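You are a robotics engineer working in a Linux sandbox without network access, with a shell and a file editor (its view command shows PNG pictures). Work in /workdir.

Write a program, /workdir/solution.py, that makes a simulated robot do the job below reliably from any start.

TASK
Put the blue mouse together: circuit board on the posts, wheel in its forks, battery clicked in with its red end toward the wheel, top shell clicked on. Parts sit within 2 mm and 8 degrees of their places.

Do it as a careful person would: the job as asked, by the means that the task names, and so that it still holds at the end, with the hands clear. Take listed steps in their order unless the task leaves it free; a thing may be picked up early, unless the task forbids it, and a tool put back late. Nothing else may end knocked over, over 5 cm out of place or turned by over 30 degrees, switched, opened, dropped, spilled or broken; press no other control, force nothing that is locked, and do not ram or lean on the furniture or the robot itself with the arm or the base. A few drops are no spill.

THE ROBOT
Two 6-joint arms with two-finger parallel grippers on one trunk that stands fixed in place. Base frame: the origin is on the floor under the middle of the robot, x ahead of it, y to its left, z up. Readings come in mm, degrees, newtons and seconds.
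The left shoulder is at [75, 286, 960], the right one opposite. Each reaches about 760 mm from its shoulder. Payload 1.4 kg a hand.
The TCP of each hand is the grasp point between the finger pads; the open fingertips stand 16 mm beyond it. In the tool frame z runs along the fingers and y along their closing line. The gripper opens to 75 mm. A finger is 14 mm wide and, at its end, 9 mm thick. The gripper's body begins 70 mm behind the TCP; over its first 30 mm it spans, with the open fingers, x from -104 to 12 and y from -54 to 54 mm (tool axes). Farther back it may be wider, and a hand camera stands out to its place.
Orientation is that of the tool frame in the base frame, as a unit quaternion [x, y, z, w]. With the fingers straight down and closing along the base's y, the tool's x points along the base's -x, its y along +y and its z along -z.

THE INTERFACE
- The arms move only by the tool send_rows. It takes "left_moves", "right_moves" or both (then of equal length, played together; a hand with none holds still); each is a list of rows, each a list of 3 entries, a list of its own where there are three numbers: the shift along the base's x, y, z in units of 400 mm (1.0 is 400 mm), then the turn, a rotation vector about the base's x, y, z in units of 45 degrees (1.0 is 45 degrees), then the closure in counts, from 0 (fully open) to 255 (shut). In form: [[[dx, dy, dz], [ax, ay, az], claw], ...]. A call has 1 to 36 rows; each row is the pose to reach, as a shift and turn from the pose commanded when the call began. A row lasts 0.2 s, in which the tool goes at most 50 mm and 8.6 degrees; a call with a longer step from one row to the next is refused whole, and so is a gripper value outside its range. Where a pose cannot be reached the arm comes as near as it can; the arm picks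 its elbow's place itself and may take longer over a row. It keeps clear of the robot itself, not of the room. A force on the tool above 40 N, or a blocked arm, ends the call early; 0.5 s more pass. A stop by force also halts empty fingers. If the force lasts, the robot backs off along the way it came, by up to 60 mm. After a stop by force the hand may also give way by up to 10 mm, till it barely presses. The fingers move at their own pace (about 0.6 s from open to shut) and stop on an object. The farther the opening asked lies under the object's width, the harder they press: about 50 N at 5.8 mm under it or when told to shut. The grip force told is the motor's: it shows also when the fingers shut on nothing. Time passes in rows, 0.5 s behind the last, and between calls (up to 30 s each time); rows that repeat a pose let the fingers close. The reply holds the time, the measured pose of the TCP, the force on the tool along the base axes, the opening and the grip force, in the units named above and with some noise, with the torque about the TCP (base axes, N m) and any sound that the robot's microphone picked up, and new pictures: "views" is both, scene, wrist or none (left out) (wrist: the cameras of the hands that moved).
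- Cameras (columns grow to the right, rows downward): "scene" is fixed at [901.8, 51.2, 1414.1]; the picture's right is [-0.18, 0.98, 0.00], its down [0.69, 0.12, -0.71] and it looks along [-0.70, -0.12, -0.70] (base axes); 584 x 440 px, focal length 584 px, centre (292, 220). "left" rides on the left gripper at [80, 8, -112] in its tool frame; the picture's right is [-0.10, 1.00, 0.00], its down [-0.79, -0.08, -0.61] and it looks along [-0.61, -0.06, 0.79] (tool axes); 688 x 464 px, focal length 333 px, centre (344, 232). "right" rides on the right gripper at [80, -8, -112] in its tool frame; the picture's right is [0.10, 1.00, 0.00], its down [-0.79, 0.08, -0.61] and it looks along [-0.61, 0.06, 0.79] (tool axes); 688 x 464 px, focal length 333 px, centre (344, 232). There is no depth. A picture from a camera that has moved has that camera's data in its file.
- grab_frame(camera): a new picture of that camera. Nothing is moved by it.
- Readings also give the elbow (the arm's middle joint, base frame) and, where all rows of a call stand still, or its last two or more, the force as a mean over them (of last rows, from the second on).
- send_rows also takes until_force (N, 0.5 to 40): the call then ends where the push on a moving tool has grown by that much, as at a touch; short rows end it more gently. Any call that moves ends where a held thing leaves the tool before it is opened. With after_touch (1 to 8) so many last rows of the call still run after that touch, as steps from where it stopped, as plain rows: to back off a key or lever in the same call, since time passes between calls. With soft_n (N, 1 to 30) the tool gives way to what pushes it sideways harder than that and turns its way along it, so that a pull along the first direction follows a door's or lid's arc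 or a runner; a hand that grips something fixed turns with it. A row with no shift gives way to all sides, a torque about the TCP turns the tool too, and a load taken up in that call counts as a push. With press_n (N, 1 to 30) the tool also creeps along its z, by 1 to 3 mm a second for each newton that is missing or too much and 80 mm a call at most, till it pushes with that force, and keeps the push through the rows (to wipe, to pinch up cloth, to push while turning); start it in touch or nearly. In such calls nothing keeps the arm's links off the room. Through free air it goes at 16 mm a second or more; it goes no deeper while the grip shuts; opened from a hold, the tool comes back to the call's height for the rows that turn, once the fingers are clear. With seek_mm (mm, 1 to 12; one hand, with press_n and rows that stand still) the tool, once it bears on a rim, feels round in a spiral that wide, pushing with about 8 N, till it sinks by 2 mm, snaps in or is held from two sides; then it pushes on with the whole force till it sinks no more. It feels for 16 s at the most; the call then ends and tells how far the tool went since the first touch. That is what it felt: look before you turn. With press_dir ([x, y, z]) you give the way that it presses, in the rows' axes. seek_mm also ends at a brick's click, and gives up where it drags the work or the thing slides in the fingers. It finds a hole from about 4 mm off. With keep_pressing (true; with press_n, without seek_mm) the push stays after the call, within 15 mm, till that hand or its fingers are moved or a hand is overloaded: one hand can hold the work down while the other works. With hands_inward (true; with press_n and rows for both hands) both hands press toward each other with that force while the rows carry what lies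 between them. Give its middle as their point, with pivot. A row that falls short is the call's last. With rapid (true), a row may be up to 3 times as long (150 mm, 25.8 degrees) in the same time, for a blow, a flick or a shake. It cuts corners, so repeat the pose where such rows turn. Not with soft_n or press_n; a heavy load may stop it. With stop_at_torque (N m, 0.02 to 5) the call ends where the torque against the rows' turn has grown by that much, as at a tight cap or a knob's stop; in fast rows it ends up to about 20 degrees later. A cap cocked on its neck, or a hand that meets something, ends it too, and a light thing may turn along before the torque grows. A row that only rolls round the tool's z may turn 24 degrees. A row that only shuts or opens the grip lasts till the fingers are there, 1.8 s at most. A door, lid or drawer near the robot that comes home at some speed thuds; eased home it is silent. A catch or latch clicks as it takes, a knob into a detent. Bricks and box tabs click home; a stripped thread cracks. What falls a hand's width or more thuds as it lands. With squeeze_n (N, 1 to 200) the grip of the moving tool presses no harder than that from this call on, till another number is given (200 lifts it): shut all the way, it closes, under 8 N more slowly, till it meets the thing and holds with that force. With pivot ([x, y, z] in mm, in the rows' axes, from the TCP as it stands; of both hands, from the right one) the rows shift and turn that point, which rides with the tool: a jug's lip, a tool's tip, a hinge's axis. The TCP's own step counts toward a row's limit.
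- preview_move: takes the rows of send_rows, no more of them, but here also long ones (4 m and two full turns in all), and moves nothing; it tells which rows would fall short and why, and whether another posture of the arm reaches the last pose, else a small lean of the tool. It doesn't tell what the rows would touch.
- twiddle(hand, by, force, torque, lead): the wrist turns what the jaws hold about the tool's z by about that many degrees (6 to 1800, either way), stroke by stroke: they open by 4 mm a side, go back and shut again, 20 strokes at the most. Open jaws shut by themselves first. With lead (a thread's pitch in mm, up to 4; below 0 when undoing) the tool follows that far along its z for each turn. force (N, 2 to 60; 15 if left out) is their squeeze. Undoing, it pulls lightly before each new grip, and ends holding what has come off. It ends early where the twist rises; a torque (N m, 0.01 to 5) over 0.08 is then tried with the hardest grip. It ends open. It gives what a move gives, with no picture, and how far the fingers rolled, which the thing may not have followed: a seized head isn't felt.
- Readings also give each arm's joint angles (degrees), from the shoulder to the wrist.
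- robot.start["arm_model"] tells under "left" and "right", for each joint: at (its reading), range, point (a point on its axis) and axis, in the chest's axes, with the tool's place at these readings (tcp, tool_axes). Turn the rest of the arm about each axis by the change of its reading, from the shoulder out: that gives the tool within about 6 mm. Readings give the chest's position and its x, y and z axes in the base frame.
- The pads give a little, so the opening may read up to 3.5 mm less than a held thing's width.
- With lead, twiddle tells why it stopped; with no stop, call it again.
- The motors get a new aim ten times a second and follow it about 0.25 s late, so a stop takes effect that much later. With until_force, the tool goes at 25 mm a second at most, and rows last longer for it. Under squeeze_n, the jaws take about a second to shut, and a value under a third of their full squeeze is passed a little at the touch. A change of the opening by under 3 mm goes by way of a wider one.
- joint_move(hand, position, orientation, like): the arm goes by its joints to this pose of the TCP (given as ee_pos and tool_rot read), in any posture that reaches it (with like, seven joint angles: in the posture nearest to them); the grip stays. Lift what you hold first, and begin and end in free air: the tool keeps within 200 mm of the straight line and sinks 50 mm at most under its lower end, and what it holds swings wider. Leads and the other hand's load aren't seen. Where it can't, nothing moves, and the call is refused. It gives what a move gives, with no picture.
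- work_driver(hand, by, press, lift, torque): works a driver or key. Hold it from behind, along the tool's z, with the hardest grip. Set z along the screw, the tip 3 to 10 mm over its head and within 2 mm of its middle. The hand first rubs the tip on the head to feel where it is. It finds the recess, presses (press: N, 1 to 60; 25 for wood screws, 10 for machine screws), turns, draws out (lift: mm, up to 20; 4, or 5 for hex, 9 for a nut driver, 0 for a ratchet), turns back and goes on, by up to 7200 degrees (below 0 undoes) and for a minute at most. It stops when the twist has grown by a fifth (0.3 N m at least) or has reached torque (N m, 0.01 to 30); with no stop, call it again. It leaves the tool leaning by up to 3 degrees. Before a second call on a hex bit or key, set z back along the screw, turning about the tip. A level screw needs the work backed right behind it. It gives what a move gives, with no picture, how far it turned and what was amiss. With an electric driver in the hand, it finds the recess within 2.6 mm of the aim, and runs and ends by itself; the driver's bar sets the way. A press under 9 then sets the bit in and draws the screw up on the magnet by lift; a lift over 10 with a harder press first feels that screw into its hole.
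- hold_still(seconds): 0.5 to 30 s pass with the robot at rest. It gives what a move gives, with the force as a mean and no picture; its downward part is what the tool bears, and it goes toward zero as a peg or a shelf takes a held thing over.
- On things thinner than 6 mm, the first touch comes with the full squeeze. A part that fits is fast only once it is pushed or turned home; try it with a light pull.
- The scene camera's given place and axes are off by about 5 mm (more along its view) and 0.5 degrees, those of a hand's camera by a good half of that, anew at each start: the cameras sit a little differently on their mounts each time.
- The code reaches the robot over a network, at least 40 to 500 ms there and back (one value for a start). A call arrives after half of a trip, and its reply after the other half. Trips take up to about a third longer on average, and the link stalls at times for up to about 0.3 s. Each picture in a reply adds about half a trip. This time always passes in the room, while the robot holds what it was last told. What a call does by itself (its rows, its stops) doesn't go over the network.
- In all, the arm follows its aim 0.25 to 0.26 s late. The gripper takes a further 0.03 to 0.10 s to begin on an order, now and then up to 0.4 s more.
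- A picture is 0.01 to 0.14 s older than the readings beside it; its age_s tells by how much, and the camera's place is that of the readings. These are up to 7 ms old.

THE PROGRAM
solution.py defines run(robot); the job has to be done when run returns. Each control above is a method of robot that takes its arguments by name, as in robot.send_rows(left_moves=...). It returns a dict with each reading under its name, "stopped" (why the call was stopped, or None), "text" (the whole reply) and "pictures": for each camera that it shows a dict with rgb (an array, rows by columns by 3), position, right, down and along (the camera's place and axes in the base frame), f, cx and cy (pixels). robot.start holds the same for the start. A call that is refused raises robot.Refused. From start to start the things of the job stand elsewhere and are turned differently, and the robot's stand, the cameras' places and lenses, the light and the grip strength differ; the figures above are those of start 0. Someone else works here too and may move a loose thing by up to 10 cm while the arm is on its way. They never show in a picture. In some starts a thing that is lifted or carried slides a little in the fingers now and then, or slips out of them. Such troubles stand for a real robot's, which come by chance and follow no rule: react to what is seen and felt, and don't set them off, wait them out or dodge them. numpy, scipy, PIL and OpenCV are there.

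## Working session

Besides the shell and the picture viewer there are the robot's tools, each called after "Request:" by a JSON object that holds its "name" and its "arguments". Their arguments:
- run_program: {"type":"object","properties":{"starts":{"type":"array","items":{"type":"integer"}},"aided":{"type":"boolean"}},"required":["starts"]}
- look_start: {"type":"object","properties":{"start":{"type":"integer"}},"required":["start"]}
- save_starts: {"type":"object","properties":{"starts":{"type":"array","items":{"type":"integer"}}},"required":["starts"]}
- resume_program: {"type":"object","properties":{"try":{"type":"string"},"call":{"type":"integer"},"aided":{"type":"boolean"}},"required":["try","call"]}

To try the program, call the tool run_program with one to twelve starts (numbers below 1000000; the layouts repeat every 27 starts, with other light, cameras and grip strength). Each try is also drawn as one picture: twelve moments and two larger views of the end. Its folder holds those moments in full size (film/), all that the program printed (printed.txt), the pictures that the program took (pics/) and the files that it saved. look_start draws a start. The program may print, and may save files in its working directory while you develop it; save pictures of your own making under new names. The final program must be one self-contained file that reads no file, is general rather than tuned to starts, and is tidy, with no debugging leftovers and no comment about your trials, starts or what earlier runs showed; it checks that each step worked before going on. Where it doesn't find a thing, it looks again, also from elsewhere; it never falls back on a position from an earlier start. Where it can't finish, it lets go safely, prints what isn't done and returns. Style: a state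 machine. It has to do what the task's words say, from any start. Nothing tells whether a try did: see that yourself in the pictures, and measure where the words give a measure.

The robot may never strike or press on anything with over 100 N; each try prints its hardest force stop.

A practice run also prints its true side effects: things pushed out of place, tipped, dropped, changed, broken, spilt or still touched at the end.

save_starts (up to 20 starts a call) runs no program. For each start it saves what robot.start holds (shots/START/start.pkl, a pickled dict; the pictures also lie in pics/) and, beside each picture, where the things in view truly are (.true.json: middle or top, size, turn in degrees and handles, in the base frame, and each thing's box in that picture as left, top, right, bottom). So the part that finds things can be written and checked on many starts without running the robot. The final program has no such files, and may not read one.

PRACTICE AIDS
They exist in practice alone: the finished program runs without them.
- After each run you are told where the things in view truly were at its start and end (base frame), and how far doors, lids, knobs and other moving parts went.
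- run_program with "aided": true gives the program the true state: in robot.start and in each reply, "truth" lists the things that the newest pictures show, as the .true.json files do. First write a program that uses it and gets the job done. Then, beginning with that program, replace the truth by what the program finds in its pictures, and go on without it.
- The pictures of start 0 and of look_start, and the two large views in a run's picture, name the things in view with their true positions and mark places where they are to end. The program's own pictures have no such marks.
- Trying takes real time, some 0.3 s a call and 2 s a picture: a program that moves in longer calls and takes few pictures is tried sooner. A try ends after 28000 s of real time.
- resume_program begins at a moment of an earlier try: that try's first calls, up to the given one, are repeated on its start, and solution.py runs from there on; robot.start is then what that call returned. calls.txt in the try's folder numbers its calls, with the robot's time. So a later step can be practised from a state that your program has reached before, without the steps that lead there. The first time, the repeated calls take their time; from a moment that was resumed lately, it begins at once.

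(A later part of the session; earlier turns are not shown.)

```bash
cd /workdir; cat src/a_geom.py src/b_mesh.py src/c_parts.py
```

```text
import collections
import copy
import dataclasses
import functools
import itertools

import cv2
import numpy as np
from scipy.spatial import Delaunay
from scipy.spatial.transform import Rotation

# Lengths are in mm, angles in radians unless a name says otherwise, poses are 4 x 4 matrices.

# ---------------------------------------------------------------- geometry

X, Y, Z = np.eye(3)
DEG = np.pi / 180


def unit(v):
    return v / np.maximum(np.linalg.norm(v, axis=-1, keepdims=True), 1e-12)


def turn(v):
    """The rotation matrix of a rotation vector."""
    angle = float(np.sqrt(np.dot(v, v)))
    if angle < 1e-12:
        return np.eye(3)
    x, y, z = np.asarray(v) / angle
    k = np.array([[0, -z, y], [z, 0, -x], [-y, x, 0]])
    return np.eye(3) + np.sin(angle) * k + (1 - np.cos(angle)) * k @ k


def turn_vector(rot):
    cosine = (rot[0, 0] + rot[1, 1] + rot[2, 2] - 1) / 2
    if cosine < -0.9:
        return Rotation.from_matrix(rot).as_rotvec()
    axis = np.array([rot[2, 1] - rot[1, 2], rot[0, 2] - rot[2, 0], rot[1, 0] - rot[0, 1]]) / 2
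    sine = max(np.sqrt(axis @ axis), 1e-12)
    return axis * np.arctan2(sine, cosine) / sine


def pose(place=(0, 0, 0), rot=None):
    out = np.eye(4)
    out[:3, 3] = place
    if rot is not None:
        out[:3, :3] = rot
    return out


def inverse(frame):
    return pose(-frame[:3, :3].T @ frame[:3, 3], frame[:3, :3].T)


def apply(frame, points):
    return np.asarray(points, float) @ frame[:3, :3].T + frame[:3, 3]


def nudge(frame, step):
    """The pose after a shift and a turn (six numbers) along its own axes."""
    return frame @ pose(step[:3], turn(step[3:]))


def difference(frame, other):
    """The six numbers that nudge frame to other."""
    rel = inverse(frame) @ other
    return np.r_[rel[:3, 3], turn_vector(rel[:3, :3])]


def heading(frame):
    return np.arctan2(frame[1, 0] - frame[0, 1], frame[0, 0] + frame[1, 1])


def upright(frame, axis):
    """The pose, rolled about one of its own axes until its z points up as far as it can."""
    roll = np.arctan2(np.cross(frame[:3, 2], Z) @ frame[:3, axis], frame[2, 2])
    return frame @ pose(rot=turn(roll * np.eye(3)[axis]))


# ---------------------------------------------------------------- models of the things

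class Model:
    """A coloured triangle mesh made of closed solids."""

    def __init__(self):
        self.points, self.faces, self.colours, self.lines = np.zeros((0, 3)), [], [], []

    def solid(self, points, faces, colours):
        faces = np.array(faces)
        if np.linalg.det((points - points.mean(0))[faces]).sum() < 0:
            faces = faces[:, ::-1]
        self.faces += list(faces + len(self.points))
        self.colours += colours
        self.points = np.vstack([self.points, points])

    def loft(self, rings, colours):
        """Joins rings of points and caps both ends; one colour, or one per cap and band."""
        n, last = len(rings[0]), len(rings) - 1
        colours = colours if isinstance(colours, list) else [colours] * (last + 2)
        faces = [(0, i + 1, i) for i in range(1, n - 1)]
        paint = [colours[0]] * (n - 2)
        for k, i in itertools.product(range(last), range(n)):
            a, b = k * n + i, k * n + (i + 1) % n
            faces += [(a, b, b + n), (a, b + n, a + n)]
            paint += [colours[k + 1]] * 2
        faces += [(last * n, last * n + i, last * n + i + 1) for i in range(1, n - 1)]
        self.solid(np.vstack(rings).astype(float), faces, paint + [colours[-1]] * (n - 2))

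    def box(self, xs, ys, zs, colour):
        corners = [(xs[0], ys[0]), (xs[1], ys[0]), (xs[1], ys[1]), (xs[0], ys[1])]
        self.loft([at_height(corners, z) for z in zs], colour)

    def lathe(self, origin, axis, profile, colours, sides=20):
        """A solid of revolution; the profile holds (radius, place along the axis)."""
        u = np.roll(axis, 1)
        ring = circle(1 / np.sqrt(np.sinc(2 / sides)), sides) @ np.array([u, np.cross(axis, u)])
        self.loft([np.asarray(origin) + r * ring + h * axis for r, h in profile], colours)

    def plate(self, loops, span, colour, axes=(0, 1, 2)):
        """An outline with holes (these run the other way round), drawn out over a span."""
        flat = np.vstack(loops).astype(float)
        contours = [np.float32(loop) for loop in loops]
        cap = []
        for face in Delaunay(flat).simplices:
            middle = tuple(flat[face].mean(0))
            if sum(cv2.pointPolygonTest(c, middle, False) > 0 for c in contours) == 1:
                cap.append(face)
        n, first = len(flat), 0
        faces = [f[::-1] for f in cap] + [f + n for f in cap]
        for loop in loops:
            for i in range(len(loop)):
                a, b = first + i, first + (i + 1) % len(loop)
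                faces += [(a, b, b + n), (a, b + n, a + n)]
            first += len(loop)
        points = np.zeros((2 * n, 3))
        points[:, list(axes)] = np.vstack([at_height(flat, h) for h in span])
        self.solid(points, faces, [colour] * len(faces))

    def seam(self, points):
        """A thin dark line on the surface."""
        first = len(self.points)
        self.lines += [(first + i, first + i + 1) for i in range(len(points) - 1)]
        self.points = np.vstack([self.points, points])

    def include(self, other, place):
        first = len(self.points)
        self.faces += list(other.faces + first)
        self.colours += list(other.colours)
        self.lines += list(other.lines + first)
        self.points = np.vstack([self.points, other.points + place])

    def finish(self, clarity=1.0, likeness=None, size_doubt=0.003, exact=None):
        """Finds the edges. Clarity and likeness tell how well the real thing's edges and colours match the model's,
        size_doubt how far its apparent size may be off. Points that are not exact only hide what lies behind."""
        self.clarity, self.likeness, self.size_doubt = clarity, likeness, size_doubt
        self.faces, self.colours = np.array(self.faces), np.array(self.colours, float)
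        a, b, c = self.points[self.faces].transpose(1, 0, 2)
        self.normals = unit(np.cross(b - a, c - a))
        shared = {}
        for index, face in enumerate(self.faces.tolist()):
            for i in range(3):
                shared.setdefault(tuple(sorted((face[i], face[i - 1]))), []).append(index)
        shared = {ends: sides for ends, sides in shared.items()
                  if len(sides) == 2 and (exact is None or exact[list(ends)].all())}
        self.edges, self.sides = np.array(list(shared)), np.array(list(shared.values()))
        one, two = self.sides.T
        self.sharp = ((self.normals[one] * self.normals[two]).sum(1) < np.cos(38 * DEG)) | (
            self.colours[one] != self.colours[two]).any(1)
        self.lines = np.array(self.lines, int).reshape(-1, 2)
        self.length = np.ptp(self.points, axis=0).max()
        return self


def at_height(flat, z):
    return np.c_[np.asarray(flat, float), np.broadcast_to(z, len(flat))]


def circle(radius, sides, centre=(0, 0)):
    angles = np.arange(sides) * 2 * np.pi / sides
    return np.c_[np.cos(angles), np.sin(angles)] * radius + centre


def mirrored(half):
    """A closed outline from its right half, which is listed from back to front."""
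    half = np.asarray(half, float)
    return np.vstack([half, half[::-1] * (-1, 1)])


def rounded(xs, ys, radius, steps=3):
    corners = [(xs[1] - radius, ys[1] - radius), (xs[0] + radius, ys[1] - radius),
               (xs[0] + radius, ys[0] + radius), (xs[1] - radius, ys[0] + radius)]
    return np.array([np.add(corner, (radius * np.cos(a), radius * np.sin(a)))
                     for k, corner in enumerate(corners)
                     for a in (k + np.linspace(0, 1, steps + 1)) * np.pi / 2])


GREY, WHITE, STEEL, DULL = (100, 106, 110), (215, 215, 205), (175, 172, 160), (120, 120, 116)
GREEN, BLACK, CREAM, RED = (50, 100, 65), (48, 48, 48), (190, 180, 135), (195, 45, 45)
GOLD, ORANGE, BLUE, PALE = (200, 150, 50), (215, 100, 30), (45, 90, 170), (165, 165, 160)
DARK, TAUPE, SAND = (25, 30, 45), (120, 112, 102), (160, 152, 142)

# Each part's x points to the mouse's right, its y to the mouse's front (the wheel's end), its z up.
STATIONS = 58 * np.array([-1, -.965, -.91, -.83, -.72, -.55, -.3, 0, .3, .55, .72, .83, .91, .965, 1])


def half_width(y):
    return 29.05 * (1 - np.abs(y / 59.55) ** 3.17) ** (1 / 3.17)


def bottom_shell():
    model = Model()
    outline = mirrored(np.c_[half_width(STATIONS), STATIONS])
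    inside = outline * (0.88, 0.94)
    model.loft([at_height(outline, 0), at_height(outline, 7.1), at_height(inside, 7.1), at_height(inside, 1)], GREY)
    outer, inner = (mirrored(np.vstack([np.multiply(quarter, (1, -1)), quarter[-2::-1]])) for quarter in (
        [(12.4, 55.2), (17.0, 52.1), (21.5, 45.2), (25.3, 30.3), (26.4, 0)],
        [(11.8, 53.7), (15.7, 51.3), (20.0, 44.9), (23.8, 30.3), (24.9, 0)]))
    model.loft([at_height(outer, 1.2), at_height(outer, 11), at_height(inner, 11), at_height(inner, 2)], GREY)
    for side in (-1, 1):
        model.lathe((side * 12, 15, 0), Z, [(3.35, 2), (3.35, 5.1)], GREY, 12)
        model.lathe((side * 12, 15, 0), Z, [(1.55, 5.1), (1.55, 9.8), (0.3, 12.5)], [DULL, DULL, STEEL, STEEL], 10)
        for span in ((-49.8, -35.1), (-9.2, 5.4)):
            model.box((side * 8.4, side * 9.65), span, (2, 9.6), GREY)
    model.box((-12, 12), (40.5, 43.4), (2, 5.1), GREY)
    for span in ((-50.3, -48.8), (3.4, 5.9)):
        model.box((-7.3, 7.3), span, (2, 15.1), [DULL, DULL, STEEL])
    for xs, ys in (((-4.15, 4.15), (-5.85, -4.05)), ((-0.9, 0.9), (-9.1, -0.8)), ((-3.7, 3.7), (-40.8, -39.1))):
        model.box(xs, ys, (2, 2.1), WHITE)
    return model.finish()


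def circuit_board():
    model = Model()
    holes = [circle(2.18, 12, (side * 12, -13))[::-1] for side in (-1, 1)]
    model.plate([rounded((-17.5, 17.5), (-18, 18), 2.1), *holes], (0, 1.6), GREEN)
    model.box((-5.5, 5.5), (-16, -8), (1.6, 4.05), BLACK)
    model.lathe((0, -12, 0), Z, [(1.5, 4.05), (1.5, 4.25)], GOLD, 12)
    for side in (-1, 1):
        model.box((side * 10.3, side * 16.25), (2.6, 15.4), (1.6, 8), BLACK)
        model.box((side * 11.75, side * 14.8), (11.25, 12.8), (8, 8.95), RED)
        model.box((side * 4.2, side * 7.6), (1, 11.05), (1.6, 13.9), CREAM)
        for end in (-1, 1):
            model.loft([at_height(np.multiply([(x, y), (7.6, y), (7.6, 5.05), (x, 5.05)], (side, end)) + (0, 6), z)
                        for x, y, z in ((4.2, 1.8, 12.9), (4.2, 1.8, 15.8), (5.55, 3.8, 18.4))], CREAM)
    return model.finish(clarity=0.65, likeness=0.73, size_doubt=0.004)


def scroll_wheel():
    model = Model()
    model.lathe((0, 0, 0), X, [(11.85, -3.4), (11.85, 3.4)], ORANGE, 28)
    for side in (-1, 1):
        model.lathe((0, 0, 0), X, [(8.7, side * 3.42), (7.2, side * 4.1)], PALE)
        model.lathe((0, 0, 0), X, [(1.4, side * 4.1), (1.4, side * 8.7)], STEEL, 10)
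    return model.finish(clarity=0.85, likeness=0.96, size_doubt=0.015, exact=np.abs(model.points[:, 0]) < 8)


def battery_cell():
    model = Model()
    model.lathe((0, 0, 0), Y, [(5.7, -25), (6.77, -24.9), (6.77, 10.1), (6.77, 24), (2.6, 24), (2.6, 25.4)],
                [STEEL, BLACK, BLACK, RED, RED, STEEL, STEEL], 24)
    return model.finish(clarity=0.9, likeness=0.87, size_doubt=0.012)


def top_shell():
    crest = [14.9, 18.5, 21.4, 24.55, 26.2, 27.9, 27.85, 26.85, 25.05, 22.8, 20.6, 18.45, 16.7, 14.6, 12.6]
    across = np.cos(np.linspace(0, np.pi, 21))
    across = np.r_[1, np.sign(across) * np.abs(across) ** 0.8, -1]

    def surface(x, y):
        x, y = np.broadcast_arrays(x, y)
        dome = (1 - np.minimum(1, np.abs(x / half_width(y))) ** 2.6) ** (1 / 2.6)
        return np.c_[x, y, 7.7 + (np.interp(y, STATIONS, crest) - 7.7) * dome]

    def section(y):
        points = surface(across * half_width(y), y)
        points[[0, -1], 2] = 0
        return points

    model = Model()
    model.loft([section(y) for y in STATIONS], BLUE)
    model.seam(section(2.1)[1:-1])
    for span in ((2.1, 21.2), (46.9, 57)):
        model.seam(surface(0, np.linspace(*span, 4)))
    model.loft([surface([-4.4, 4.4, 4.4, -4.4], y) + np.outer([-0.3, -0.3, 0.25, 0.25], Z)
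                for y in np.linspace(21.2, 46.9, 5)], DARK)
    return model.finish(clarity=0.75, likeness=0.97, size_doubt=0.008)


def screw_tub():
    model = Model()
    outline = circle(1, 32)
    outline /= (np.abs(outline) ** 5).sum(1, keepdims=True) ** (1 / 5)
    model.loft([at_height(outline * (69.7 - inset, 58.5 - inset), z)
                for inset, z in ((11, 0), (0, 53), (3.7, 53), (14.7, 3))], [TAUPE, TAUPE, SAND, TAUPE, TAUPE])
    return model.finish(clarity=0.85, size_doubt=0.01)


# Cuts through a finger: tool z, front and back x, thickness at front and back, gap to the pad's plane.
FINGER = np.array([(16, 3.4, -7.2, 2.7, 2, 0), (13, 3.2, -10.2, 3.5, 3, 0), (8, 3.4, -15.1, 4.2, 4, 0),
                   (0, 3.4, -22.5, 5.7, 5, 0.2), (-10, 3.2, -31.5, 7.5, 6, 0.8), (-25, 3.7, -45, 13, 8, 1.7),
                   (-45, 3.3, -60.5, 22, 10, 2.4), (-68, 10, -90, 23, 12, 3.5)])


def gripper(opening):
    model = Model()
    for side in (-1, 1):
        model.loft([np.array([(x, side * (opening / 2 + y), z)
                              for x, y in ((front, gap), (front, thick), (back, thin), (back, gap))])
                    for z, front, back, thick, thin, gap in FINGER], BLACK)
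    model.box((-100, 10), (-54, 54), (-100, -68), BLACK)
    return model.finish(clarity=0.82, exact=model.points[:, 2] > -50)


@dataclasses.dataclass
class Hold:
    """A place on a part for the fingertips."""
    point: tuple
    width: float            # between the pads
    room: float             # the fingers open this much wider
    give: float             # they may stop this much higher
    across: int = 0         # the part's axis along which they close
    cost: float = 0


@dataclasses.dataclass(eq=False)
class Part:
    name: str
    model: Model
    hue: tuple = None       # middle, spread (degrees) and least saturation of its colour
    area: float = 0         # of that colour, seen from above
    patch: tuple = None     # the middle of that colour
    rest: float = 0         # height of its origin over the bench when it lies there
    lean: float = 3         # degrees by which it may lean as it lies
    axis: int = None        # it looks the same when it is turned about this axis
    seat: tuple = None      # its origin when it is in place, in the bottom shell's axes
    entry: float = 0        # height over the seat at which it can first touch
    holds: tuple = ()
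    steepest: int = 0       # degrees by which the fingers' backs may be pitched down
    clicks: bool = False

    def __post_init__(self):
        self.low, self.high = self.model.points.min(0), self.model.points.max(0)
        self.centre = (self.low + self.high) / 2
        self.patch = self.centre if self.patch is None else np.array(self.patch)
        self.corners = np.array(list(itertools.product(*zip(self.low, self.high))))

    def spreads(self, shift, angle):
        return spreads(shift, np.broadcast_to(angle, 3) * (np.arange(3) != self.axis))


TUB = Part("tub of screws", screw_tub(), patch=(0, 0, 6), rest=-4, lean=0.3)
BASE = Part("bottom shell", bottom_shell(), area=5000, rest=0.8, lean=0.3)
BOARD = Part("circuit board", circuit_board(), (145, 40, 0.09), 900, lean=20, seat=(0, 28, 5.1), entry=7.4,
             holds=(Hold((0, 6, 10.8), 15.2, 12, 2.5), Hold((0, 6, 8), 10, 13, 3.5, across=1, cost=0.7)), steepest=15)
WHEEL = Part("wheel", scroll_wheel(), (20, 11, 0.5), 250, rest=13, axis=0, seat=(0, 34, 20.4), entry=14,
             holds=(Hold((0, 0, 6), 8.2, 16, 2.5),), steepest=10)
BATTERY = Part("battery", battery_cell(), (358, 11, 0.42), 190, (0, 17, 0), rest=7, axis=1, seat=(0, -22.7, 9),
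               entry=13, holds=(Hold((0, 0, -3.2), 13.9, 11, 2.5),), clicks=True)
TOP = Part("top shell", top_shell(), (217, 16, 0.35), 5500, seat=(0, 0, 7.1), entry=25.5,
           holds=tuple(Hold((0, y, 2.5), 58, 6, 2.2, cost=(y / 14) ** 2) for y in (0, -12, 12, -24)),
           steepest=10, clicks=True)
ORDER = (BOARD, WHEEL, BATTERY, TOP)


@functools.cache
def assembled(parts):
    """The bottom shell with these parts in place, as one model."""
    model = Model()
    model.include(BASE.model, 0)
    for part in parts:
        model.include(part.model, part.seat)
    return model.finish(clarity=0.88 if parts else 1)
```

```bash
cd /workdir; cat src/d_vision.py src/e_arm.py
```

```text
# ---------------------------------------------------------------- fitting models to pictures

BACKGROUND = np.array([165.0, 165.0, 155.0])


def spread_out(counts):
    """For groups of these sizes: each member's group, and its rank in the group."""
    group = np.repeat(np.arange(len(counts)), counts)
    return group, np.arange(len(group)) - (np.cumsum(counts) - counts)[group]


class Picture:
    """One camera picture. Its frame is the camera's pose: x right, y down, z along the view."""

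    def __init__(self, data):
        self.rgb = np.ascontiguousarray(data["rgb"])
        self.smooth = cv2.GaussianBlur(self.rgb.astype(np.float32), (0, 0), 0.6)
        axes = np.c_[data["right"], data["down"], data["along"]]
        self.frame = pose(data["position"], Rotation.from_matrix(axes).as_matrix())
        self.focal = float(data["f"])
        self.centre = np.array([data["cx"], data["cy"]], float) - 0.5
        self.size = np.array(self.rgb.shape[1::-1])

    def halved(self):
        small = copy.copy(self)
        vars(small).pop("slopes", None)
        small.smooth, small.balanced = cv2.pyrDown(self.smooth), cv2.pyrDown(self.balanced)
        small.focal, small.centre, small.size = self.focal / 2, self.centre / 2, (self.size + 1) // 2
        return small

    def balanced(self):
        """The picture without its colour cast."""
        colours = self.smooth[::2, ::2].reshape(-1, 3)
        brightness = colours.sum(1)
        white = np.median(colours[(brightness >= np.percentile(brightness, 60)) & (colours.max(1) < 250)
                                  | (brightness <= np.percentile(brightness, 1))], axis=0) + 1
        return self.smooth * (white.mean() / white)

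    def slopes(self):
        soft = cv2.GaussianBlur(self.smooth, (0, 0), 1.0)
        return np.pad(np.dstack(np.gradient(soft, axis=(1, 0))), ((100, 100), (100, 100), (0, 0)))

    def pyramid(self, pixels):
        """Ever finer copies of the picture, from one in which this span is at most 100 pixels."""
        return (self.halved.pyramid(pixels / 2) if pixels > 100 else []) + [self]

    def project(self, points):
        """Pixels of points that are given in the camera's axes."""
        return points[..., :2] / np.maximum(points[..., 2:], 1.0) * self.focal + self.centre

    def ray(self, pixels):
        flat = (np.asarray(pixels, float) - self.centre) / self.focal
        return np.concatenate([flat, np.ones(flat.shape[:-1] + (1,))], -1)

    def contains(self, pixels, margin=2):
        return ((pixels > margin) & (pixels < self.size - 1 - margin)).all(-1)

    def read(self, pixels):
        grid = np.float32(pixels).reshape(len(pixels), -1, 2)
        found = cv2.remap(self.smooth, grid, None, cv2.INTER_LINEAR, borderMode=cv2.BORDER_REPLICATE)
        return found.reshape(pixels.shape[:-1] + (3,))


class Drawing:
    """What a picture should show of some models, each at a pose in the camera's axes."""

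    def __init__(self, picture, placed):
        self.picture = picture
        up = picture.frame[2, :3]
        corners, normals, colours, owners = [], [], [], []
        for index, (model, frame) in enumerate(placed):
            points = apply(frame, model.points)[model.faces]
            normal = model.normals @ frame[:3, :3].T
            shown = ((points[:, 0] * normal).sum(1) < 0) & (points[:, :, 2].min(1) > 5)
            light = 0.6 + 0.4 * np.clip(normal[shown] @ up, 0, 1)
            corners.append(points[shown])
            normals.append(normal[shown])
            colours.append(model.colours[shown] * light[:, None])
            owners.append(np.full(shown.sum(), index))
        corners, self.normals = np.concatenate(corners), np.concatenate(normals)
        self.colours = np.vstack(colours + [BACKGROUND])
        self.owners = np.concatenate(owners + [[-1]])
        self.offsets = (corners[:, 0] * self.normals).sum(1)
        self.flat = picture.project(corners)
        self.sides = np.roll(self.flat, 1, axis=1) - self.flat
        self.low, self.high = self.flat.min(1), self.flat.max(1)

    def cast(self, pixels):
        """The nearest face at each pixel (-1 for none) and its depth."""
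        order = np.argsort(pixels[:, 1])
        first, last = np.searchsorted(pixels[order, 1], [self.low[:, 1], self.high[:, 1]])
        face, rank = spread_out(last - first)
        row = order[first[face] + rank]
        near = (pixels[row, 0] >= self.low[face, 0]) & (pixels[row, 0] <= self.high[face, 0])
        row, face = row[near], face[near]
        a, b = self.flat[face] - pixels[row, None], self.sides[face]
        inside = (a[..., 0] * b[..., 1] >= a[..., 1] * b[..., 0]).all(1)
        row, face = row[inside], face[inside]
        depth = self.offsets[face] / (self.picture.ray(pixels[row]) * self.normals[face]).sum(1)
        order = np.argsort(-depth)
        faces, depths = np.full(len(pixels), -1), np.full(len(pixels), np.inf)
        faces[row[order]], depths[row[order]] = face[order], depth[order]
        return faces, depths

    def likeness(self):
        """How well the tints of the first model agree with the picture's, up to 1."""
        own = self.owners[:-1] == 0
        spans = np.linspace(self.low[own].min(0), self.high[own].max(0), 30)
        pixels = np.stack(np.meshgrid(*spans.T), -1).reshape(-1, 2)
        faces = self.cast(pixels)[0]
        shown = (self.owners[faces] == 0) & self.picture.contains(pixels)
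        columns, rows = np.round(pixels[shown]).astype(int).T
        colours = np.array([self.picture.balanced[rows, columns], self.colours[faces[shown]]])
        brightness = colours.mean(2, keepdims=True)
        tints = (colours - brightness) / (brightness + 12)
        seen, wanted = unit((tints / np.sqrt((tints ** 2).sum(2, keepdims=True) + 0.1)).reshape(2, tints[0].size))
        return seen @ wanted


class Edges:
    """Points on a model's visible edges, with the colour step that each should show."""

    def __init__(self, picture, model, frame, others=(), spacing=2.5, least=10.0):
        points = apply(frame, model.points)
        facing = ((points[model.faces[:, 0]] * (model.normals @ frame[:3, :3].T)).sum(1) < 0)[model.sides]
        ends = model.edges[(facing[:, 0] != facing[:, 1]) | (facing[:, 0] & model.sharp)]
        is_seam = np.r_[np.zeros(len(ends), bool), np.ones(len(model.lines), bool)]
        ends = np.vstack([ends, model.lines])
        flat = picture.project(points)
        along = flat[ends[:, 1]] - flat[ends[:, 0]]
        length = np.minimum(np.linalg.norm(along, axis=1), 1000) * (points[ends, 2].min(1) > 5)
        counts = np.diff(np.round(np.r_[0, np.cumsum(length)] / spacing)).astype(int)
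        edge, rank = spread_out(counts)
        share = (rank + 0.5) / counts[edge]
        ends, is_seam = ends[edge], is_seam[edge]
        own = model.points[ends[:, 0]] * (1 - share[:, None]) + model.points[ends[:, 1]] * share[:, None]
        seen = apply(frame, own)
        pixels = picture.project(seen)
        normals = unit(along[edge][:, ::-1] * (-1, 1))
        drawing = Drawing(picture, [(model, frame), *others])
        behind, depth_behind = drawing.cast(pixels - 0.35 * normals)
        ahead, depth_ahead = drawing.cast(pixels + 0.35 * normals)
        step = drawing.colours[ahead] - drawing.colours[behind]
        step[is_seam] = -0.5 * drawing.colours[ahead[is_seam]]
        contrast = np.linalg.norm(step, axis=1)
        slack = np.where(is_seam, 1.5, 0.4)
        keep = picture.contains(pixels) & (contrast > least) & (
            np.maximum(depth_behind, depth_ahead) > seen[:, 2] - slack)
        self.points, self.pixels, self.normals, self.is_seam = own[keep], pixels[keep], normals[keep], is_seam[keep]
        self.contrast, step = contrast[keep], step[keep]
        self.brightness = (drawing.colours[ahead] + drawing.colours[behind])[keep].mean(1) / 2
        tint = step - step.mean(1, keepdims=True)
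        tinted = np.clip((np.linalg.norm(tint, axis=1, keepdims=True) - 15) / 25, 0, 1) * ~self.is_seam[:, None]
        self.step = unit(step - 0.75 * tinted * (step - tint))
        self.picture, self.drawing = picture, drawing

    def __len__(self):
        return len(self.points)

    def scan(self, reach):
        """Measures how well the expected step shows across each edge point, every half pixel."""
        steps = np.arange(-reach - 1.5, reach + 1.6, 0.5)
        across = self.pixels[:, None] + steps[None, :, None] * self.normals[:, None]
        side = self.normals[:, None, ::-1] * (-1, 1)
        colours = sum(self.picture.read(across + k * side) for k in (-1, 0, 1)) / 3
        level = (colours * self.step[:, None]).sum(2)
        slope = level[:, 4:-2] - level[:, 2:-4]
        ridge = level[:, 3:-3] - np.maximum(level[:, :-6], level[:, 6:])
        self.response = np.maximum(np.where(self.is_seam[:, None], ridge, slope), 0)
        self.steps = steps[3:-3]
        left, mid, right = self.response[:, :-2], self.response[:, 1:-1], self.response[:, 2:]
        is_peak = (mid > left) & (mid >= right)
        self.peaks = self.steps[1:-1] + 0.25 * (right - left) / np.maximum(2 * mid - left - right, 1e-6) * is_peak
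        light = np.clip(colours[:, 4:-4].mean(2) / self.brightness[:, None], 0.25, 1)
        expected = 2.0 * np.sqrt(light) + 0.08 * self.contrast[:, None] * light
        self.strength = is_peak * mid ** 2 / (mid ** 2 + expected ** 2)

    def match(self, offsets, spread):
        """For each point, moved by its offset: the miss to the best peak nearby, and a weight."""
        misses = self.peaks - offsets[:, None]
        merit = self.strength ** 2 / (1 + (misses / spread) ** 2) ** 2
        rows, best = np.arange(len(self)), merit.argmax(1)
        return misses[rows, best], merit[rows, best]

    def linearise(self, frame):
        """Each point's offset across its edge at this pose, and how a nudge changes that."""
        seen = apply(frame, self.points)
        pixels = self.picture.project(seen)
        pull = np.c_[self.normals * self.picture.focal,
                     -((pixels - self.picture.centre) * self.normals).sum(1)] / seen[:, 2:]
        pull = pull @ frame[:3, :3]
        return ((pixels - self.pixels) * self.normals).sum(1), np.c_[pull, np.cross(self.points, pull)]


class Fit:
    """A model's pose in a camera's axes, a score for how well it matches, and the pose's information."""

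    def __init__(self, frame, score, information, count):
        self.frame, self.score, self.information, self.count = frame, score, information, count


EDGE_NOISE = 1.0


def refine(picture, model, frame, others=(), reaches=(6, 3, 2), prior=None, spacing=2.5):
    """Moves a model from a near pose onto its edges. The prior is (pose, information matrix)."""
    anchor, firmness = prior or (frame, np.diag([1 / 20 ** 2] * 3 + [1 / 0.2 ** 2] * 3))
    for reach in reaches:
        edges = Edges(picture, model, frame, others, spacing)
        if len(edges) < 12:
            return Fit(frame, 0.0, np.zeros((6, 6)), 0)
        edges.scan(reach + 1)
        for spread in np.geomspace(0.6 * reach, max(0.2 * reach, 0.7), 6):
            offsets, slopes = edges.linearise(frame)
            misses, weights = edges.match(offsets, spread)
            weighted = slopes.T * weights / EDGE_NOISE ** 2
            information = weighted @ slopes
            frame = nudge(frame, np.linalg.solve(information + firmness,
                                                 weighted @ misses + firmness @ difference(frame, anchor)))
    weights = edges.match(edges.linearise(frame)[0], 1.2)[1]
    importance = np.minimum(edges.contrast, 60)
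    score = weights @ importance / importance.sum() / model.clarity
    if model.likeness:
        score *= np.clip(1 - 4 * (model.likeness - edges.drawing.likeness()), 0.1, 1)
    return Fit(frame, float(score), information, len(edges))


def slide(picture, model, frame, others=(), reach=30, least=30.0):
    """Shifts a model across the picture to where its edges show best; gives the pose and a score."""
    edges = Edges(picture, model, frame, others, least=least)
    if len(edges) < 8:
        return frame, 0.0
    total = np.zeros((2 * reach + 1, 2 * reach + 1), np.float32)
    solid = ~edges.is_seam
    wanted = np.float32(edges.normals[:, :, None] * edges.step[:, None]).reshape(-1, 6)
    for (u, v), want, contrast in zip(np.round(edges.pixels[solid]).astype(int) + 100, wanted[solid],
                                      edges.contrast[solid]):
        found = picture.slopes[v - reach:v + reach + 1, u - reach:u + reach + 1] @ want
        total += found / (np.abs(found) + 0.06 * contrast + 1)
    v, u = np.unravel_index(total.argmax(), total.shape)
    middle = picture.project(frame[:3, 3])
    before, after = unit(picture.ray([middle, middle + (u - reach, v - reach)]))
    return pose(rot=turn(np.cross(before, after))) @ frame, float(total.max() / max(solid.sum(), 1))


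# ---------------------------------------------------------------- the arms

JOINTS = [0, 1, 3, 4, 5, 6]
LEVER = np.array([1, 1, 1, 150, 150, 150])
STIFFNESS = np.array([80, 80, 80, 10, 10, 10]) * 1000.0     # of the joints, N mm per radian


class Arm:
    """An arm's kinematics and its moves, all in terms of its own readings."""

    def __init__(self, robot, side):
        self.robot, self.side = robot, side
        start = robot.start
        model = start["arm_model"][side]
        chest = pose(start["chest position"], np.array(start["chest axes"]).T)
        self.zero = np.array(model["at"])[JOINTS] * DEG
        self.limits = np.array(model["range"])[JOINTS].T * DEG
        self.pivots = apply(chest, model["point"])[JOINTS]
        self.axes = unit(np.array(model["axis"])[JOINTS] @ chest[:3, :3].T)
        self.rest = chest @ pose(model["tcp"], Rotation.from_matrix(np.array(model["tool_axes"]).T).as_matrix())
        self.claw, self.snapped, self.adrift = 0, False, False
        self.read(start)
        self.aim = self.forward(self.joints)[0]
        self.mount = inverse(self.aim) @ Picture(start["pictures"][side]).frame

    def forward(self, joints):
        """The tool's pose, how each joint nudges it, and the joints' places and axes."""
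        rot, shift = np.eye(3), np.zeros(3)
        pivots, axes = np.empty((6, 3)), np.empty((6, 3))
        for i in range(6):
            pivots[i], axes[i] = rot @ self.pivots[i] + shift, rot @ self.axes[i]
            rot = rot @ turn(self.axes[i] * (joints[i] - self.zero[i]))
            shift = pivots[i] - rot @ self.pivots[i]
        tool = pose(shift, rot) @ self.rest
        slopes = np.c_[np.cross(axes, tool[:3, 3] - pivots) @ tool[:3, :3], axes @ tool[:3, :3]].T
        return tool, slopes, pivots, axes

    def solve(self, goal, joints):
        """The joint angles for a tool pose, from a guess; None if it is out of reach."""
        for _ in range(25):
            tool, slopes = self.forward(joints)[:2]
            miss, slopes = difference(tool, goal) * LEVER, slopes * LEVER[:, None]
            if np.linalg.norm(miss) < 0.01:
                return joints
            step = np.linalg.solve(slopes.T @ slopes + 4 * np.eye(6), slopes.T @ miss)
            joints = np.clip(joints + step * min(1, 0.5 / np.abs(step).max()), *(self.limits + [[-0.2], [0.2]]))
            joints[2] = max(joints[2], 15 * DEG)
        return None

    def posture(self, goal):
        """Joint angles with the elbow up for a tool pose, from scratch."""
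        toward = goal[:3, 3] - self.pivots[0]
        joints = np.array([np.arctan2(toward[1], toward[0]) * self.axes[0, 2], 0.7, 1.3, 1.0, np.pi / 2, 0])
        tool, slopes = self.forward(joints)[:2]
        joints[5] = heading(inverse(tool) @ goal) * np.sign(slopes[5, 5])
        return self.solve(goal, joints) if abs(joints[5]) < self.limits[1, 5] + 0.4 else None

    def loads(self, joints):
        """The weight's torque on the shoulder, the elbow and the two wrist joints, roughly scaled."""
        tool, _, pivots, axes = self.forward(joints)
        masses = np.array([apply(tool, (-44, 0, -110)), 0.8 * pivots[3], 0.8 * pivots[2]])
        weights = np.array([1, 0.8, 0.8])
        return np.array([np.cross(masses[:n].sum(0) - weights[:n].sum() * pivots[i], -Z) @ axes[i]
                         for i, n in ((1, 3), (2, 2), (3, 1), (4, 1))]) / 300

    def read(self, reply):
        side = self.side
        self.joints = np.array(reply[side + "_joint angles"])[JOINTS] * DEG
        self.sharpen(pose(reply[side + "_ee_pos"], Rotation.from_quat(reply[side + "_tool_rot"]).as_matrix()))
        self.opening = float(reply[side + "_opening"])
        self.force = np.array(reply.get(side + "_mean force", reply[side + "_contact_force"]), float)
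        self.snapped |= any(sound in str(reply.get("heard")) for sound in ("snap", "click"))

    def sharpen(self, tool):
        """Brings the coarsely rounded joint angles in line with a reading of the tool's pose."""
        frame, slopes = self.forward(self.joints)[:2]
        weighted = slopes.T * LEVER ** 2
        self.joints = self.joints + np.linalg.solve(weighted @ slopes + 40 ** 2 * np.eye(6),
                                                    weighted @ difference(frame, tool))

    def send(self, poses, **options):
        """Commands tool poses, one for each row."""
        rows = [[((p[:3, 3] - self.aim[:3, 3]) / 400).tolist(),
                 (turn_vector(p[:3, :3] @ self.aim[:3, :3].T) / (45 * DEG)).tolist(), self.claw] for p in poses]
        reply = self.robot.send_rows(**{self.side + "_moves": rows}, views="none", **options)
        self.read(reply)
        cut_short = reply["stopped"] or "out of reach" in reply["text"]
        self.aim = self.forward(self.joints)[0] if cut_short else poses[-1]
        self.adrift |= bool(cut_short)
        return reply

    def anchor(self):
        """Commands the aim anew, in free air: after a stop the robot's own command is only roughly known."""
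        self.adrift = False
        self.read(self.robot.joint_move(hand=self.side, position=self.aim[:3, 3].tolist(),
                                        orientation=Rotation.from_matrix(self.aim[:3, :3]).as_quat().tolist(),
                                        like=np.insert(self.joints / DEG, 2, 0).tolist()))

    def follow(self, waypoints, pace=35.0, rest=3, **options):
        """Moves through waypoints in joint space, at most pace mm a row, and rests there."""
        poses, joints = [], self.commanded()
        for goal in waypoints:
            spans = [np.abs(self.forward(at)[1] @ (goal - joints)) for at in (joints, (joints + goal) / 2, goal)]
            count = max(max(np.linalg.norm(s[:3]) / pace, np.linalg.norm(s[3:]) / (7.5 * DEG)) for s in spans)
            poses += [self.forward(at)[0] for at in np.linspace(joints, goal, int(count) + 2)[1:]]
            joints = goal
        poses += poses[-1:] * rest
        replies = []
        while poses and not (replies and replies[-1]["stopped"]):
            count = next((i for i, p in enumerate(poses[:36])
                          if np.linalg.norm(difference(self.aim, p)[3:]) > 150 * DEG), 36)
            replies.append(self.send(poses[:count], **options))
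            poses = poses[count:]
        return replies[-1]

    def exert(self, force, point):
        """Leads the command so that a point of the tool pushes where it is; both are in the tool's axes."""
        torques = self.forward(self.joints)[1].T @ np.r_[force, np.cross(point, force)]
        return self.follow([self.joints + torques / STIFFNESS], 12)

    def lead(self):
        """How far the command lies beyond the tool."""
        return self.aim[:3, 3] - self.forward(self.joints)[0][:3, 3]

    def commanded(self):
        joints = self.solve(self.aim, self.joints)
        return self.joints if joints is None else joints
```

```bash
cd /workdir; cat src/f_belief.py src/g_sight.py src/h_plan.py
```

```text
# ---------------------------------------------------------------- what is known, and how well

def spreads(shift, angle):
    """A covariance of a pose from its spreads in mm and in degrees."""
    return np.diag(np.r_[np.broadcast_to(shift, 3), np.broadcast_to(angle, 3) * DEG] ** 2)


def adjoint(frame):
    rot = frame[:3, :3]
    return np.block([[rot, np.cross(frame[:3, 3], rot.T).T], [np.zeros((3, 3)), rot]])


class Link:
    """A pose, and how each unknown nudges it."""

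    def __init__(self, frame, slopes):
        self.frame, self.slopes = frame, slopes

    def __matmul__(self, other):
        return Link(self.frame @ other.frame, adjoint(inverse(other.frame)) @ self.slopes + other.slopes)

    def inverse(self):
        return Link(inverse(self.frame), -adjoint(self.frame) @ self.slopes)


OFFSET, SAG, DRIFT = slice(0, 6), slice(6, 10), slice(10, 16)
DRIFT_SPREAD, DRIFT_SPAN = np.array([0.15, 0.2, 0.2, 0.3, 0.25, 0.3]) * DEG, 60 * DEG
BENCH_HEIGHT = 764.0


class Belief:
    """A Kalman filter over the arms' errors, the cameras' mounts and the things' poses."""

    def __init__(self, arms, scene_camera, things):
        self.arms = arms
        sizes = {**dict.fromkeys(arms, 16), **{name: 6 for name in
                 ("left camera", "right camera", "scene camera", "bench", *things)}}
        ends = np.cumsum(list(sizes.values()))
        self.blocks = {name: slice(end - size, end) for (name, size), end in zip(sizes.items(), ends)}
        self.cov = np.zeros((ends[-1], ends[-1]))
        self.frames, self.parents, self.errors, self.last_joints = {}, {}, {}, {}
        for side, arm in arms.items():
            self.errors[side], self.last_joints[side] = np.zeros(16), arm.joints
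            block = self.blocks[side]
            self.cov[block, block] = np.diag(np.r_[[2.2 * DEG] * 6, [0.6 * DEG] * 4, DRIFT_SPREAD] ** 2)
            self.put(side + " camera", arm.mount, spreads((2.5, 2.5, 4), 0.3), side)
        self.put("scene camera", scene_camera, spreads((4, 4, 7), 0.45))
        self.put("bench", pose(BENCH_HEIGHT * Z), spreads((0, 0, 8), (0.1, 0.1, 0)))

    def put(self, name, frame, cov, parent=None):
        """Starts a thing afresh, relative to its parent."""
        block = self.blocks[name]
        self.cov[block], self.cov[:, block] = 0, 0
        self.cov[block, block] = cov
        self.frames[name], self.parents[name] = frame, parent

    def loosen(self, name, cov):
        block = self.blocks[name]
        self.cov[block, block] += cov

    def attach(self, name, parent):
        """From now on the thing rides with this parent."""
        link = self.between(parent, name)
        change = np.eye(len(self.cov))
        change[self.blocks[name]] = link.slopes
        self.cov = change @ self.cov @ change.T
        self.frames[name], self.parents[name] = link.frame, parent

    def joint_errors(self, side, joints):
        """How far the true joints are from these readings, and how that depends on the unknowns."""
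        slopes = np.c_[np.eye(6), np.eye(6)[:, 1:5] * self.arms[side].loads(joints), np.eye(6)]
        return slopes @ self.errors[side], slopes

    def tool_at(self, side, joints):
        return self.arms[side].forward(joints + self.joint_errors(side, joints)[0])[0]

    def joints_for(self, side, goal, near=None):
        """The joint readings at which the tool truly is at the goal; None if it can't get there."""
        arm = self.arms[side]
        joints = arm.posture(goal) if near is None else arm.solve(goal, near)
        return None if joints is None else joints - self.joint_errors(side, joints)[0]

    def locate(self, name):
        slopes = np.zeros((6, len(self.cov)))
        if name in self.arms:
            arm = self.arms[name]
            error, inner = self.joint_errors(name, arm.joints)
            frame, outer = arm.forward(arm.joints + error)[:2]
            slopes[:, self.blocks[name]] = outer @ inner
            return Link(frame, slopes)
        slopes[:, self.blocks[name]] = np.eye(6)
        link = Link(self.frames[name], slopes)
        return self.locate(self.parents[name]) @ link if self.parents[name] else link

    def between(self, origin, name):
        return self.locate(origin).inverse() @ self.locate(name)

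    def __getitem__(self, name):
        return self.locate(name).frame

    def doubt(self, link):
        return link.slopes @ self.cov @ link.slopes.T

    def advance(self, side):
        """The part of an arm's error that follows no rule changes as the arm moves."""
        joints = self.arms[side].joints
        kept = np.exp(-(np.linalg.norm(joints - self.last_joints[side]) + 0.1 * DEG) / DRIFT_SPAN)
        rows = np.arange(len(self.cov))[self.blocks[side]][DRIFT]
        self.errors[side][DRIFT] *= kept
        self.cov[rows] *= kept
        self.cov[:, rows] *= kept
        self.cov[rows, rows] += (1 - kept ** 2) * DRIFT_SPREAD ** 2
        self.last_joints[side] = joints

    def absorb(self, origin, name, frame, information, pull=0.0, noise=0.0):
        """Takes in a measured pose of a thing in the origin's axes; pull is the data's slope there."""
        total = np.zeros(len(self.cov))
        for _ in range(3):
            link = self.between(origin, name)
            cross = self.cov @ link.slopes.T
            gain = cross @ np.linalg.inv(information @ (link.slopes @ cross + noise) + np.eye(6))
            step = gain @ (pull - information @ (difference(frame, link.frame) - link.slopes @ total)) - total
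            total += step
            for key, block in self.blocks.items():
                if key in self.errors:
                    self.errors[key] += step[block]
                elif key in self.frames:
                    self.frames[key] = nudge(self.frames[key], step[block])
        self.cov = self.cov - gain @ information @ cross.T
        self.cov = (self.cov + self.cov.T) / 2


# ---------------------------------------------------------------- seeing things

FIT_NOISE = spreads(0.15, 0.25)
# Scores of a fit: enough where the thing is expected, enough anywhere, and beyond doubt.
PLAUSIBLE, SURE, CLEAR = 0.31, 0.39, 0.6


class Sighting:
    """The best fit of a thing's model in a picture, given what is believed plus some slack."""

    def __init__(self, belief, picture, camera, name, model, others=(), slack=0.0):
        self.belief, self.picture, self.camera, self.name = belief, picture, camera, name
        self.model, self.others, self.slack = model, others, slack
        link = belief.between(camera, name)
        self.guess = link.frame
        along = np.r_[self.guess[:3, 3] @ self.guess[:3, :3], 0, 0, 0] * model.size_doubt
        self.noise = FIT_NOISE + np.outer(along, along)
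        self.doubt = belief.doubt(link) + self.noise + slack
        self.firmness = np.linalg.inv(self.doubt)
        self.fit, self.score, self.surprise = None, 0.0, 0.0

    @property
    def merit(self):
        return self.score - 0.002 * self.surprise ** 2

    def settle(self, frame, levels, reaches=(5, 3, 2)):
        """Refines a start from coarse to fine, and keeps the result if it is the best so far."""
        for level in levels:
            fit = refine(level, self.model, frame, self.others, reaches, (self.guess, self.firmness))
            frame, reaches = fit.frame, (2.5, 2)
        step = difference(self.guess, frame)
        surprise = float(np.sqrt(step @ self.firmness @ step))
        if self.fit is None or fit.score - 0.002 * surprise ** 2 > self.merit:
            self.fit, self.score, self.surprise = fit, fit.score, surprise

    def seek(self):
        """Tries the expected pose, then the shifts, turns and distances that the doubt allows."""
        depth = max(self.guess[2, 3], 50)
        blur = np.sqrt(np.trace(self.doubt[:3, :3]) / 3)
        self.settle(self.guess, [self.picture], (4, 2))
        if self.score < CLEAR or blur > 1.5:
            levels = self.picture.pyramid(self.model.length * self.picture.focal / depth)
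            for start in self.starts(levels[0], blur / depth):
                self.settle(start, levels)
        self.settle(slide(self.picture, self.model, self.fit.frame, self.others, 10, least=10)[0], [self.picture])
        return self

    def starts(self, level, blur):
        def best_of(starts, keep, reach=6):
            tries = [slide(level, self.model, start, self.others, reach) for start in starts]
            return [frame for frame, _ in sorted(tries, key=lambda found: -found[1])[:keep]]

        count = min(int(np.sqrt(self.doubt[5, 5]) * 2.5 / (7 * DEG) + 0.5), 4)
        starts = best_of([self.guess @ pose(rot=turn(7 * DEG * k * Z)) for k in range(-count, count + 1)], 2,
                         int(np.clip(3.5 * blur * level.focal, 4, 60)))
        if blur > 0.015:
            starts = best_of([pose(scale * start[:3, 3], start[:3, :3]) for start in starts
                              for scale in (0.945, 1, 1.055)], len(starts) + 1)
        if np.sqrt(self.doubt[3, 3] + self.doubt[4, 4]) > 11 * DEG:
            starts = best_of(starts + [start @ pose(rot=turn(np.r_[axis, 0])) for start in starts[:2]
                                       for axis in circle(22 * DEG, 8)], 4)
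        return starts

    def accept(self):
        self.belief.loosen(self.name, self.slack)
        pull = self.firmness @ difference(self.guess, self.fit.frame)
        self.belief.absorb(self.camera, self.name, self.fit.frame, self.fit.information, pull, self.noise)


def colour_mask(picture, part, disc):
    """Where the picture has the part's colour; disc makes a round kernel that is so many mm wide."""
    hue, saturation, value = cv2.split(cv2.cvtColor(picture.balanced, cv2.COLOR_RGB2HSV))
    if part is BASE:
        around = cv2.morphologyEx(value, cv2.MORPH_CLOSE, np.ones_like(disc(70)))
        mask = cv2.morphologyEx(np.uint8((value < 0.72 * around) & (saturation < 0.4)), cv2.MORPH_CLOSE, disc(8))
        return cv2.morphologyEx(mask, cv2.MORPH_OPEN, disc(22))
    middle, spread, least = part.hue
    mask = (np.abs((hue - middle + 180) % 360 - 180) < spread) & (saturation * value > 6) & (saturation > least)
    return cv2.morphologyEx(np.uint8(mask), cv2.MORPH_CLOSE, disc(9))


def blobs(picture, camera, part):
    """Places on the bench where the picture shows something like the part, each with its misfit."""
    height = BENCH_HEIGHT + part.rest + part.patch[2]

    def on_bench(pixel):
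        ray = camera[:3, :3] @ picture.ray(pixel)
        depth = (height - camera[2, 3]) / min(ray[2], -0.1)
        return camera[:3, 3] + depth * ray, depth / picture.focal

    def disc(width):
        return cv2.getStructuringElement(cv2.MORPH_ELLIPSE, (int(width / on_bench(picture.centre)[1] / 2) * 2 + 1,) * 2)

    if part is TUB:
        specks = cv2.morphologyEx(picture.smooth.min(2), cv2.MORPH_TOPHAT, disc(8))
        glitter = cv2.GaussianBlur(specks, (0, 0), len(disc(14)))
        rows, columns = np.nonzero((glitter == cv2.dilate(glitter, np.ones_like(disc(80)))) & (glitter > 1))
        found = [(np.log(glitter.max() / glitter[v, u]), on_bench((u, v))[0]) for u, v in zip(columns, rows)]
    else:
        _, _, stats, centres = cv2.connectedComponentsWithStats(colour_mask(picture, part, disc))
        found = [(abs(np.log(area * scale ** 2 / part.area)), place)
                 for area, (place, scale) in zip(stats[1:, cv2.CC_STAT_AREA], map(on_bench, centres[1:]))]
    return [(misfit, place) for misfit, place in found if misfit < 1.9 and 150 < place[0] < 720 and abs(place[1]) < 600]


def recognise(picture, camera, part, model, place, lean, others=()):
    """Tries the part's model at a place in every heading, and leaning if it may; gives the best fit."""
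    view = inverse(camera)
    depth = apply(view, place)[2]
    levels = picture.pyramid(1.5 * model.length * picture.focal / depth)
    reach = int(max(16, 0.22 * model.length) * levels[0].focal / depth) + 2
    firmness = np.linalg.inv(spreads(10, (lean / 2 + 3, lean / 2 + 3, 10)))
    best = None
    for leans in ([(0, 0)], circle(22 * DEG, 6))[:1 + (lean > 10)]:
        starts = [view @ pose(place, turn(np.r_[axis, 0]) @ turn(yaw * Z)) @ pose(-part.patch)
                  for axis in leans for yaw in np.arange(0, 360, 12) * DEG]
        tries = [slide(levels[0], model, start, others, reach, 10 if part is TUB else 30) for start in starts]
        for start, _ in sorted(tries, key=lambda found: -found[1])[:5]:
            frame, reaches = start, (5, 3, 2)
            for level in levels:
                fit = refine(level, model, frame, others, reaches, (start, firmness))
                frame, reaches = fit.frame, (3, 2)
            best = fit if best is None or fit.score > best.score else best
        if best.score > CLEAR:
            break
    return best


# ---------------------------------------------------------------- choosing how to hold a part

FINGERTIP = np.array([-1.6, 0, 16])
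DOWN = np.diag([-1.0, 1, -1])
HOVER = 45
BEAM = (pose(), np.array([-50, -432, 0]), np.array([172, 432, 862]))
# A finger takes up the room of these blocks: tool z of the lower face, x of the back, thickness.
FINGER_BLOCKS = ((16, -8.6, 9), (4.5, -38, 12), (-16, -66, 20), (-42, -95, 22))


@functools.cache
def hand_points(opening):
    """Points on the underside of the fingers, the gripper's body and its camera, in the tool's axes."""
    fingers = [(x, side * (opening / 2 + out), z) for z, back, thick in FINGER_BLOCKS for side in (-1, 1)
               for x in np.linspace(back, 5.4, int(-back / 10) + 2) for out in (0, thick)]
    body = itertools.product(np.linspace(-104, 12, 5), np.linspace(-54, 54, 5), [-70])
    camera = [(x, y, z) for x, z in ((55, -92), (80, -103), (105, -120)) for y in (-32, 0, 32)]
    return np.array([*fingers, *body, *camera])


def distances(points, boxes):
    """From each point to the nearest of the boxes, which are given as (frame, low corner, high corner)."""
    least = np.inf
    for frame, low, high in boxes:
        inside = apply(inverse(frame), points)
        outside = np.maximum(low - inside, inside - high)
        least = np.minimum(least, np.linalg.norm(np.maximum(outside, 0), axis=-1) + np.minimum(outside.max(-1), 0))
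    return least


def clearance(points, boxes):
    return distances(points, boxes).min()


def strain(arm, joints):
    """Grows as a posture nears the joints' limits or full stretch."""
    if joints is None:
        return np.inf
    margins = np.minimum(joints - arm.limits[0], arm.limits[1] - joints) / DEG
    elbow = joints[2] / DEG
    if margins.min() < 3 or elbow < 24:
        return np.inf
    return (np.maximum(20 - margins, 0) ** 2).sum() / 100 + (max(52 - elbow, 0) / 12) ** 2


@dataclasses.dataclass
class Grasp:
    """A way to hold a part: facing tells at which of its ends the camera is; the angles are in degrees."""
    part: Part
    hold: Hold
    side: str
    facing: int
    pitch: float
    lean: float

    @property
    def kind(self):
        return self.hold.point, self.side, self.facing

    @property
    def oddness(self):
        return (self.pitch / 18) ** 2 + (self.lean / 5) ** 2 + self.hold.cost + 0.5 * (self.facing > 0)

    @property
    def opening(self):
        return self.hold.width + self.hold.room

    def tool(self, held=False):
        """The tool's pose in the part's axes. Once held, a part with flat sides lies square to the pads."""
        lean = (0 if held and self.part.axis != 1 else self.lean) * DEG
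        rot = turn(self.hold.across * np.pi / 2 * Z) @ turn(lean * Y) @ np.c_[self.facing * Y, self.facing * X, -Z]
        rise = 7 * abs(np.sin(self.pitch * DEG)) + (self.hold.width / 2 + 6) * abs(np.sin(lean))
        return pose(self.hold.point + rise * Z, rot @ turn(self.pitch * DEG * Y)) @ pose(-FINGERTIP)


class Planner:
    """Weighs the grasps for a part; those of a kind that has failed cost more."""

    def __init__(self, belief, part, failed):
        self.belief, self.failed = belief, failed
        choices = itertools.product(part.holds, belief.arms, (-1, 1), range(-35, part.steepest + 1, 5),
                                    (0, -4, 4, -8, 8))
        self.grasps = sorted((Grasp(part, *choice) for choice in choices), key=self.cost)

    def cost(self, grasp):
        return grasp.oddness + 2 * self.failed.count(grasp.kind)

    def awkwardness(self, grasp, frame, boxes, held):
        """How awkward it is to have the hand on the part at this pose, and above it; infinite if impossible."""
        belief, hand = self.belief, hand_points(grasp.opening)
        arm, tool = belief.arms[grasp.side], frame @ grasp.tool(held)
        points = apply(tool, hand)
        gap = min(clearance(points, boxes), points[hand[:, 2] < 0, 2].min() - belief["bench"][2, 3] - 6)
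        if gap < 0:
            return np.inf
        joints = belief.joints_for(grasp.side, tool)
        cost = strain(arm, joints)
        if np.isfinite(cost):
            cost += strain(arm, belief.joints_for(grasp.side, pose(HOVER * Z) @ tool, joints))
        eye = (tool @ arm.mount)[:3, 3] + 10 * Z
        sightlines = np.linspace(apply(frame, (grasp.part.corners + grasp.part.centre) / 2), eye, 16)[2:]
        hidden = (distances(sightlines, boxes) < 0).any(0).mean()
        return cost / 2 + (max(10 - gap, 0) / 4) ** 2 + 8 * hidden

    def direct(self, source, around_source, seat, around_seat):
        """The cost of the easiest way from one pose to the other, and its grasp."""
        least, best, at_seat = np.inf, None, {}
        for grasp in itertools.takewhile(lambda grasp: self.cost(grasp) < least, self.grasps):
            key = grasp.side, grasp.tool(held=True).tobytes()
            if key not in at_seat:
                at_seat[key] = self.awkwardness(grasp, seat, around_seat, held=True)
            cost = self.cost(grasp) + at_seat[key]
            if cost < least:
                cost += self.awkwardness(grasp, source, around_source, held=False)
            if cost < least:
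                least, best = cost, grasp
        return least, best

    def shortlist(self, frame, boxes, held):
        """The easiest grasp of each kind at a pose, with its cost."""
        best = {}
        for grasp in self.grasps:
            least = best.get(grasp.kind, (np.inf,))[0]
            if self.cost(grasp) < least:
                cost = self.cost(grasp) + self.awkwardness(grasp, frame, boxes, held)
                if cost < least:
                    best[grasp.kind] = cost, grasp
        return sorted(best.values(), key=lambda choice: choice[0])[:4]

    def detour(self, firsts, seconds, spots, boxes):
        """The easiest way with a change of grasp at one of these spots: its cost, first grasp and stopover."""
        best = np.inf, None, None
        for spot, yaw in itertools.product(spots, np.arange(0, 360, 20) * DEG):
            frame = pose(spot, turn(yaw * Z))
            after = min((cost + self.awkwardness(grasp, frame, boxes, False) for cost, grasp in seconds), default=99)
            for cost, grasp in firsts:
                if cost + after < best[0]:
                    total = cost + after + self.awkwardness(grasp, frame, boxes, True)
                    best = min(best, (total, grasp, frame), key=lambda way: way[0])
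        return best
```

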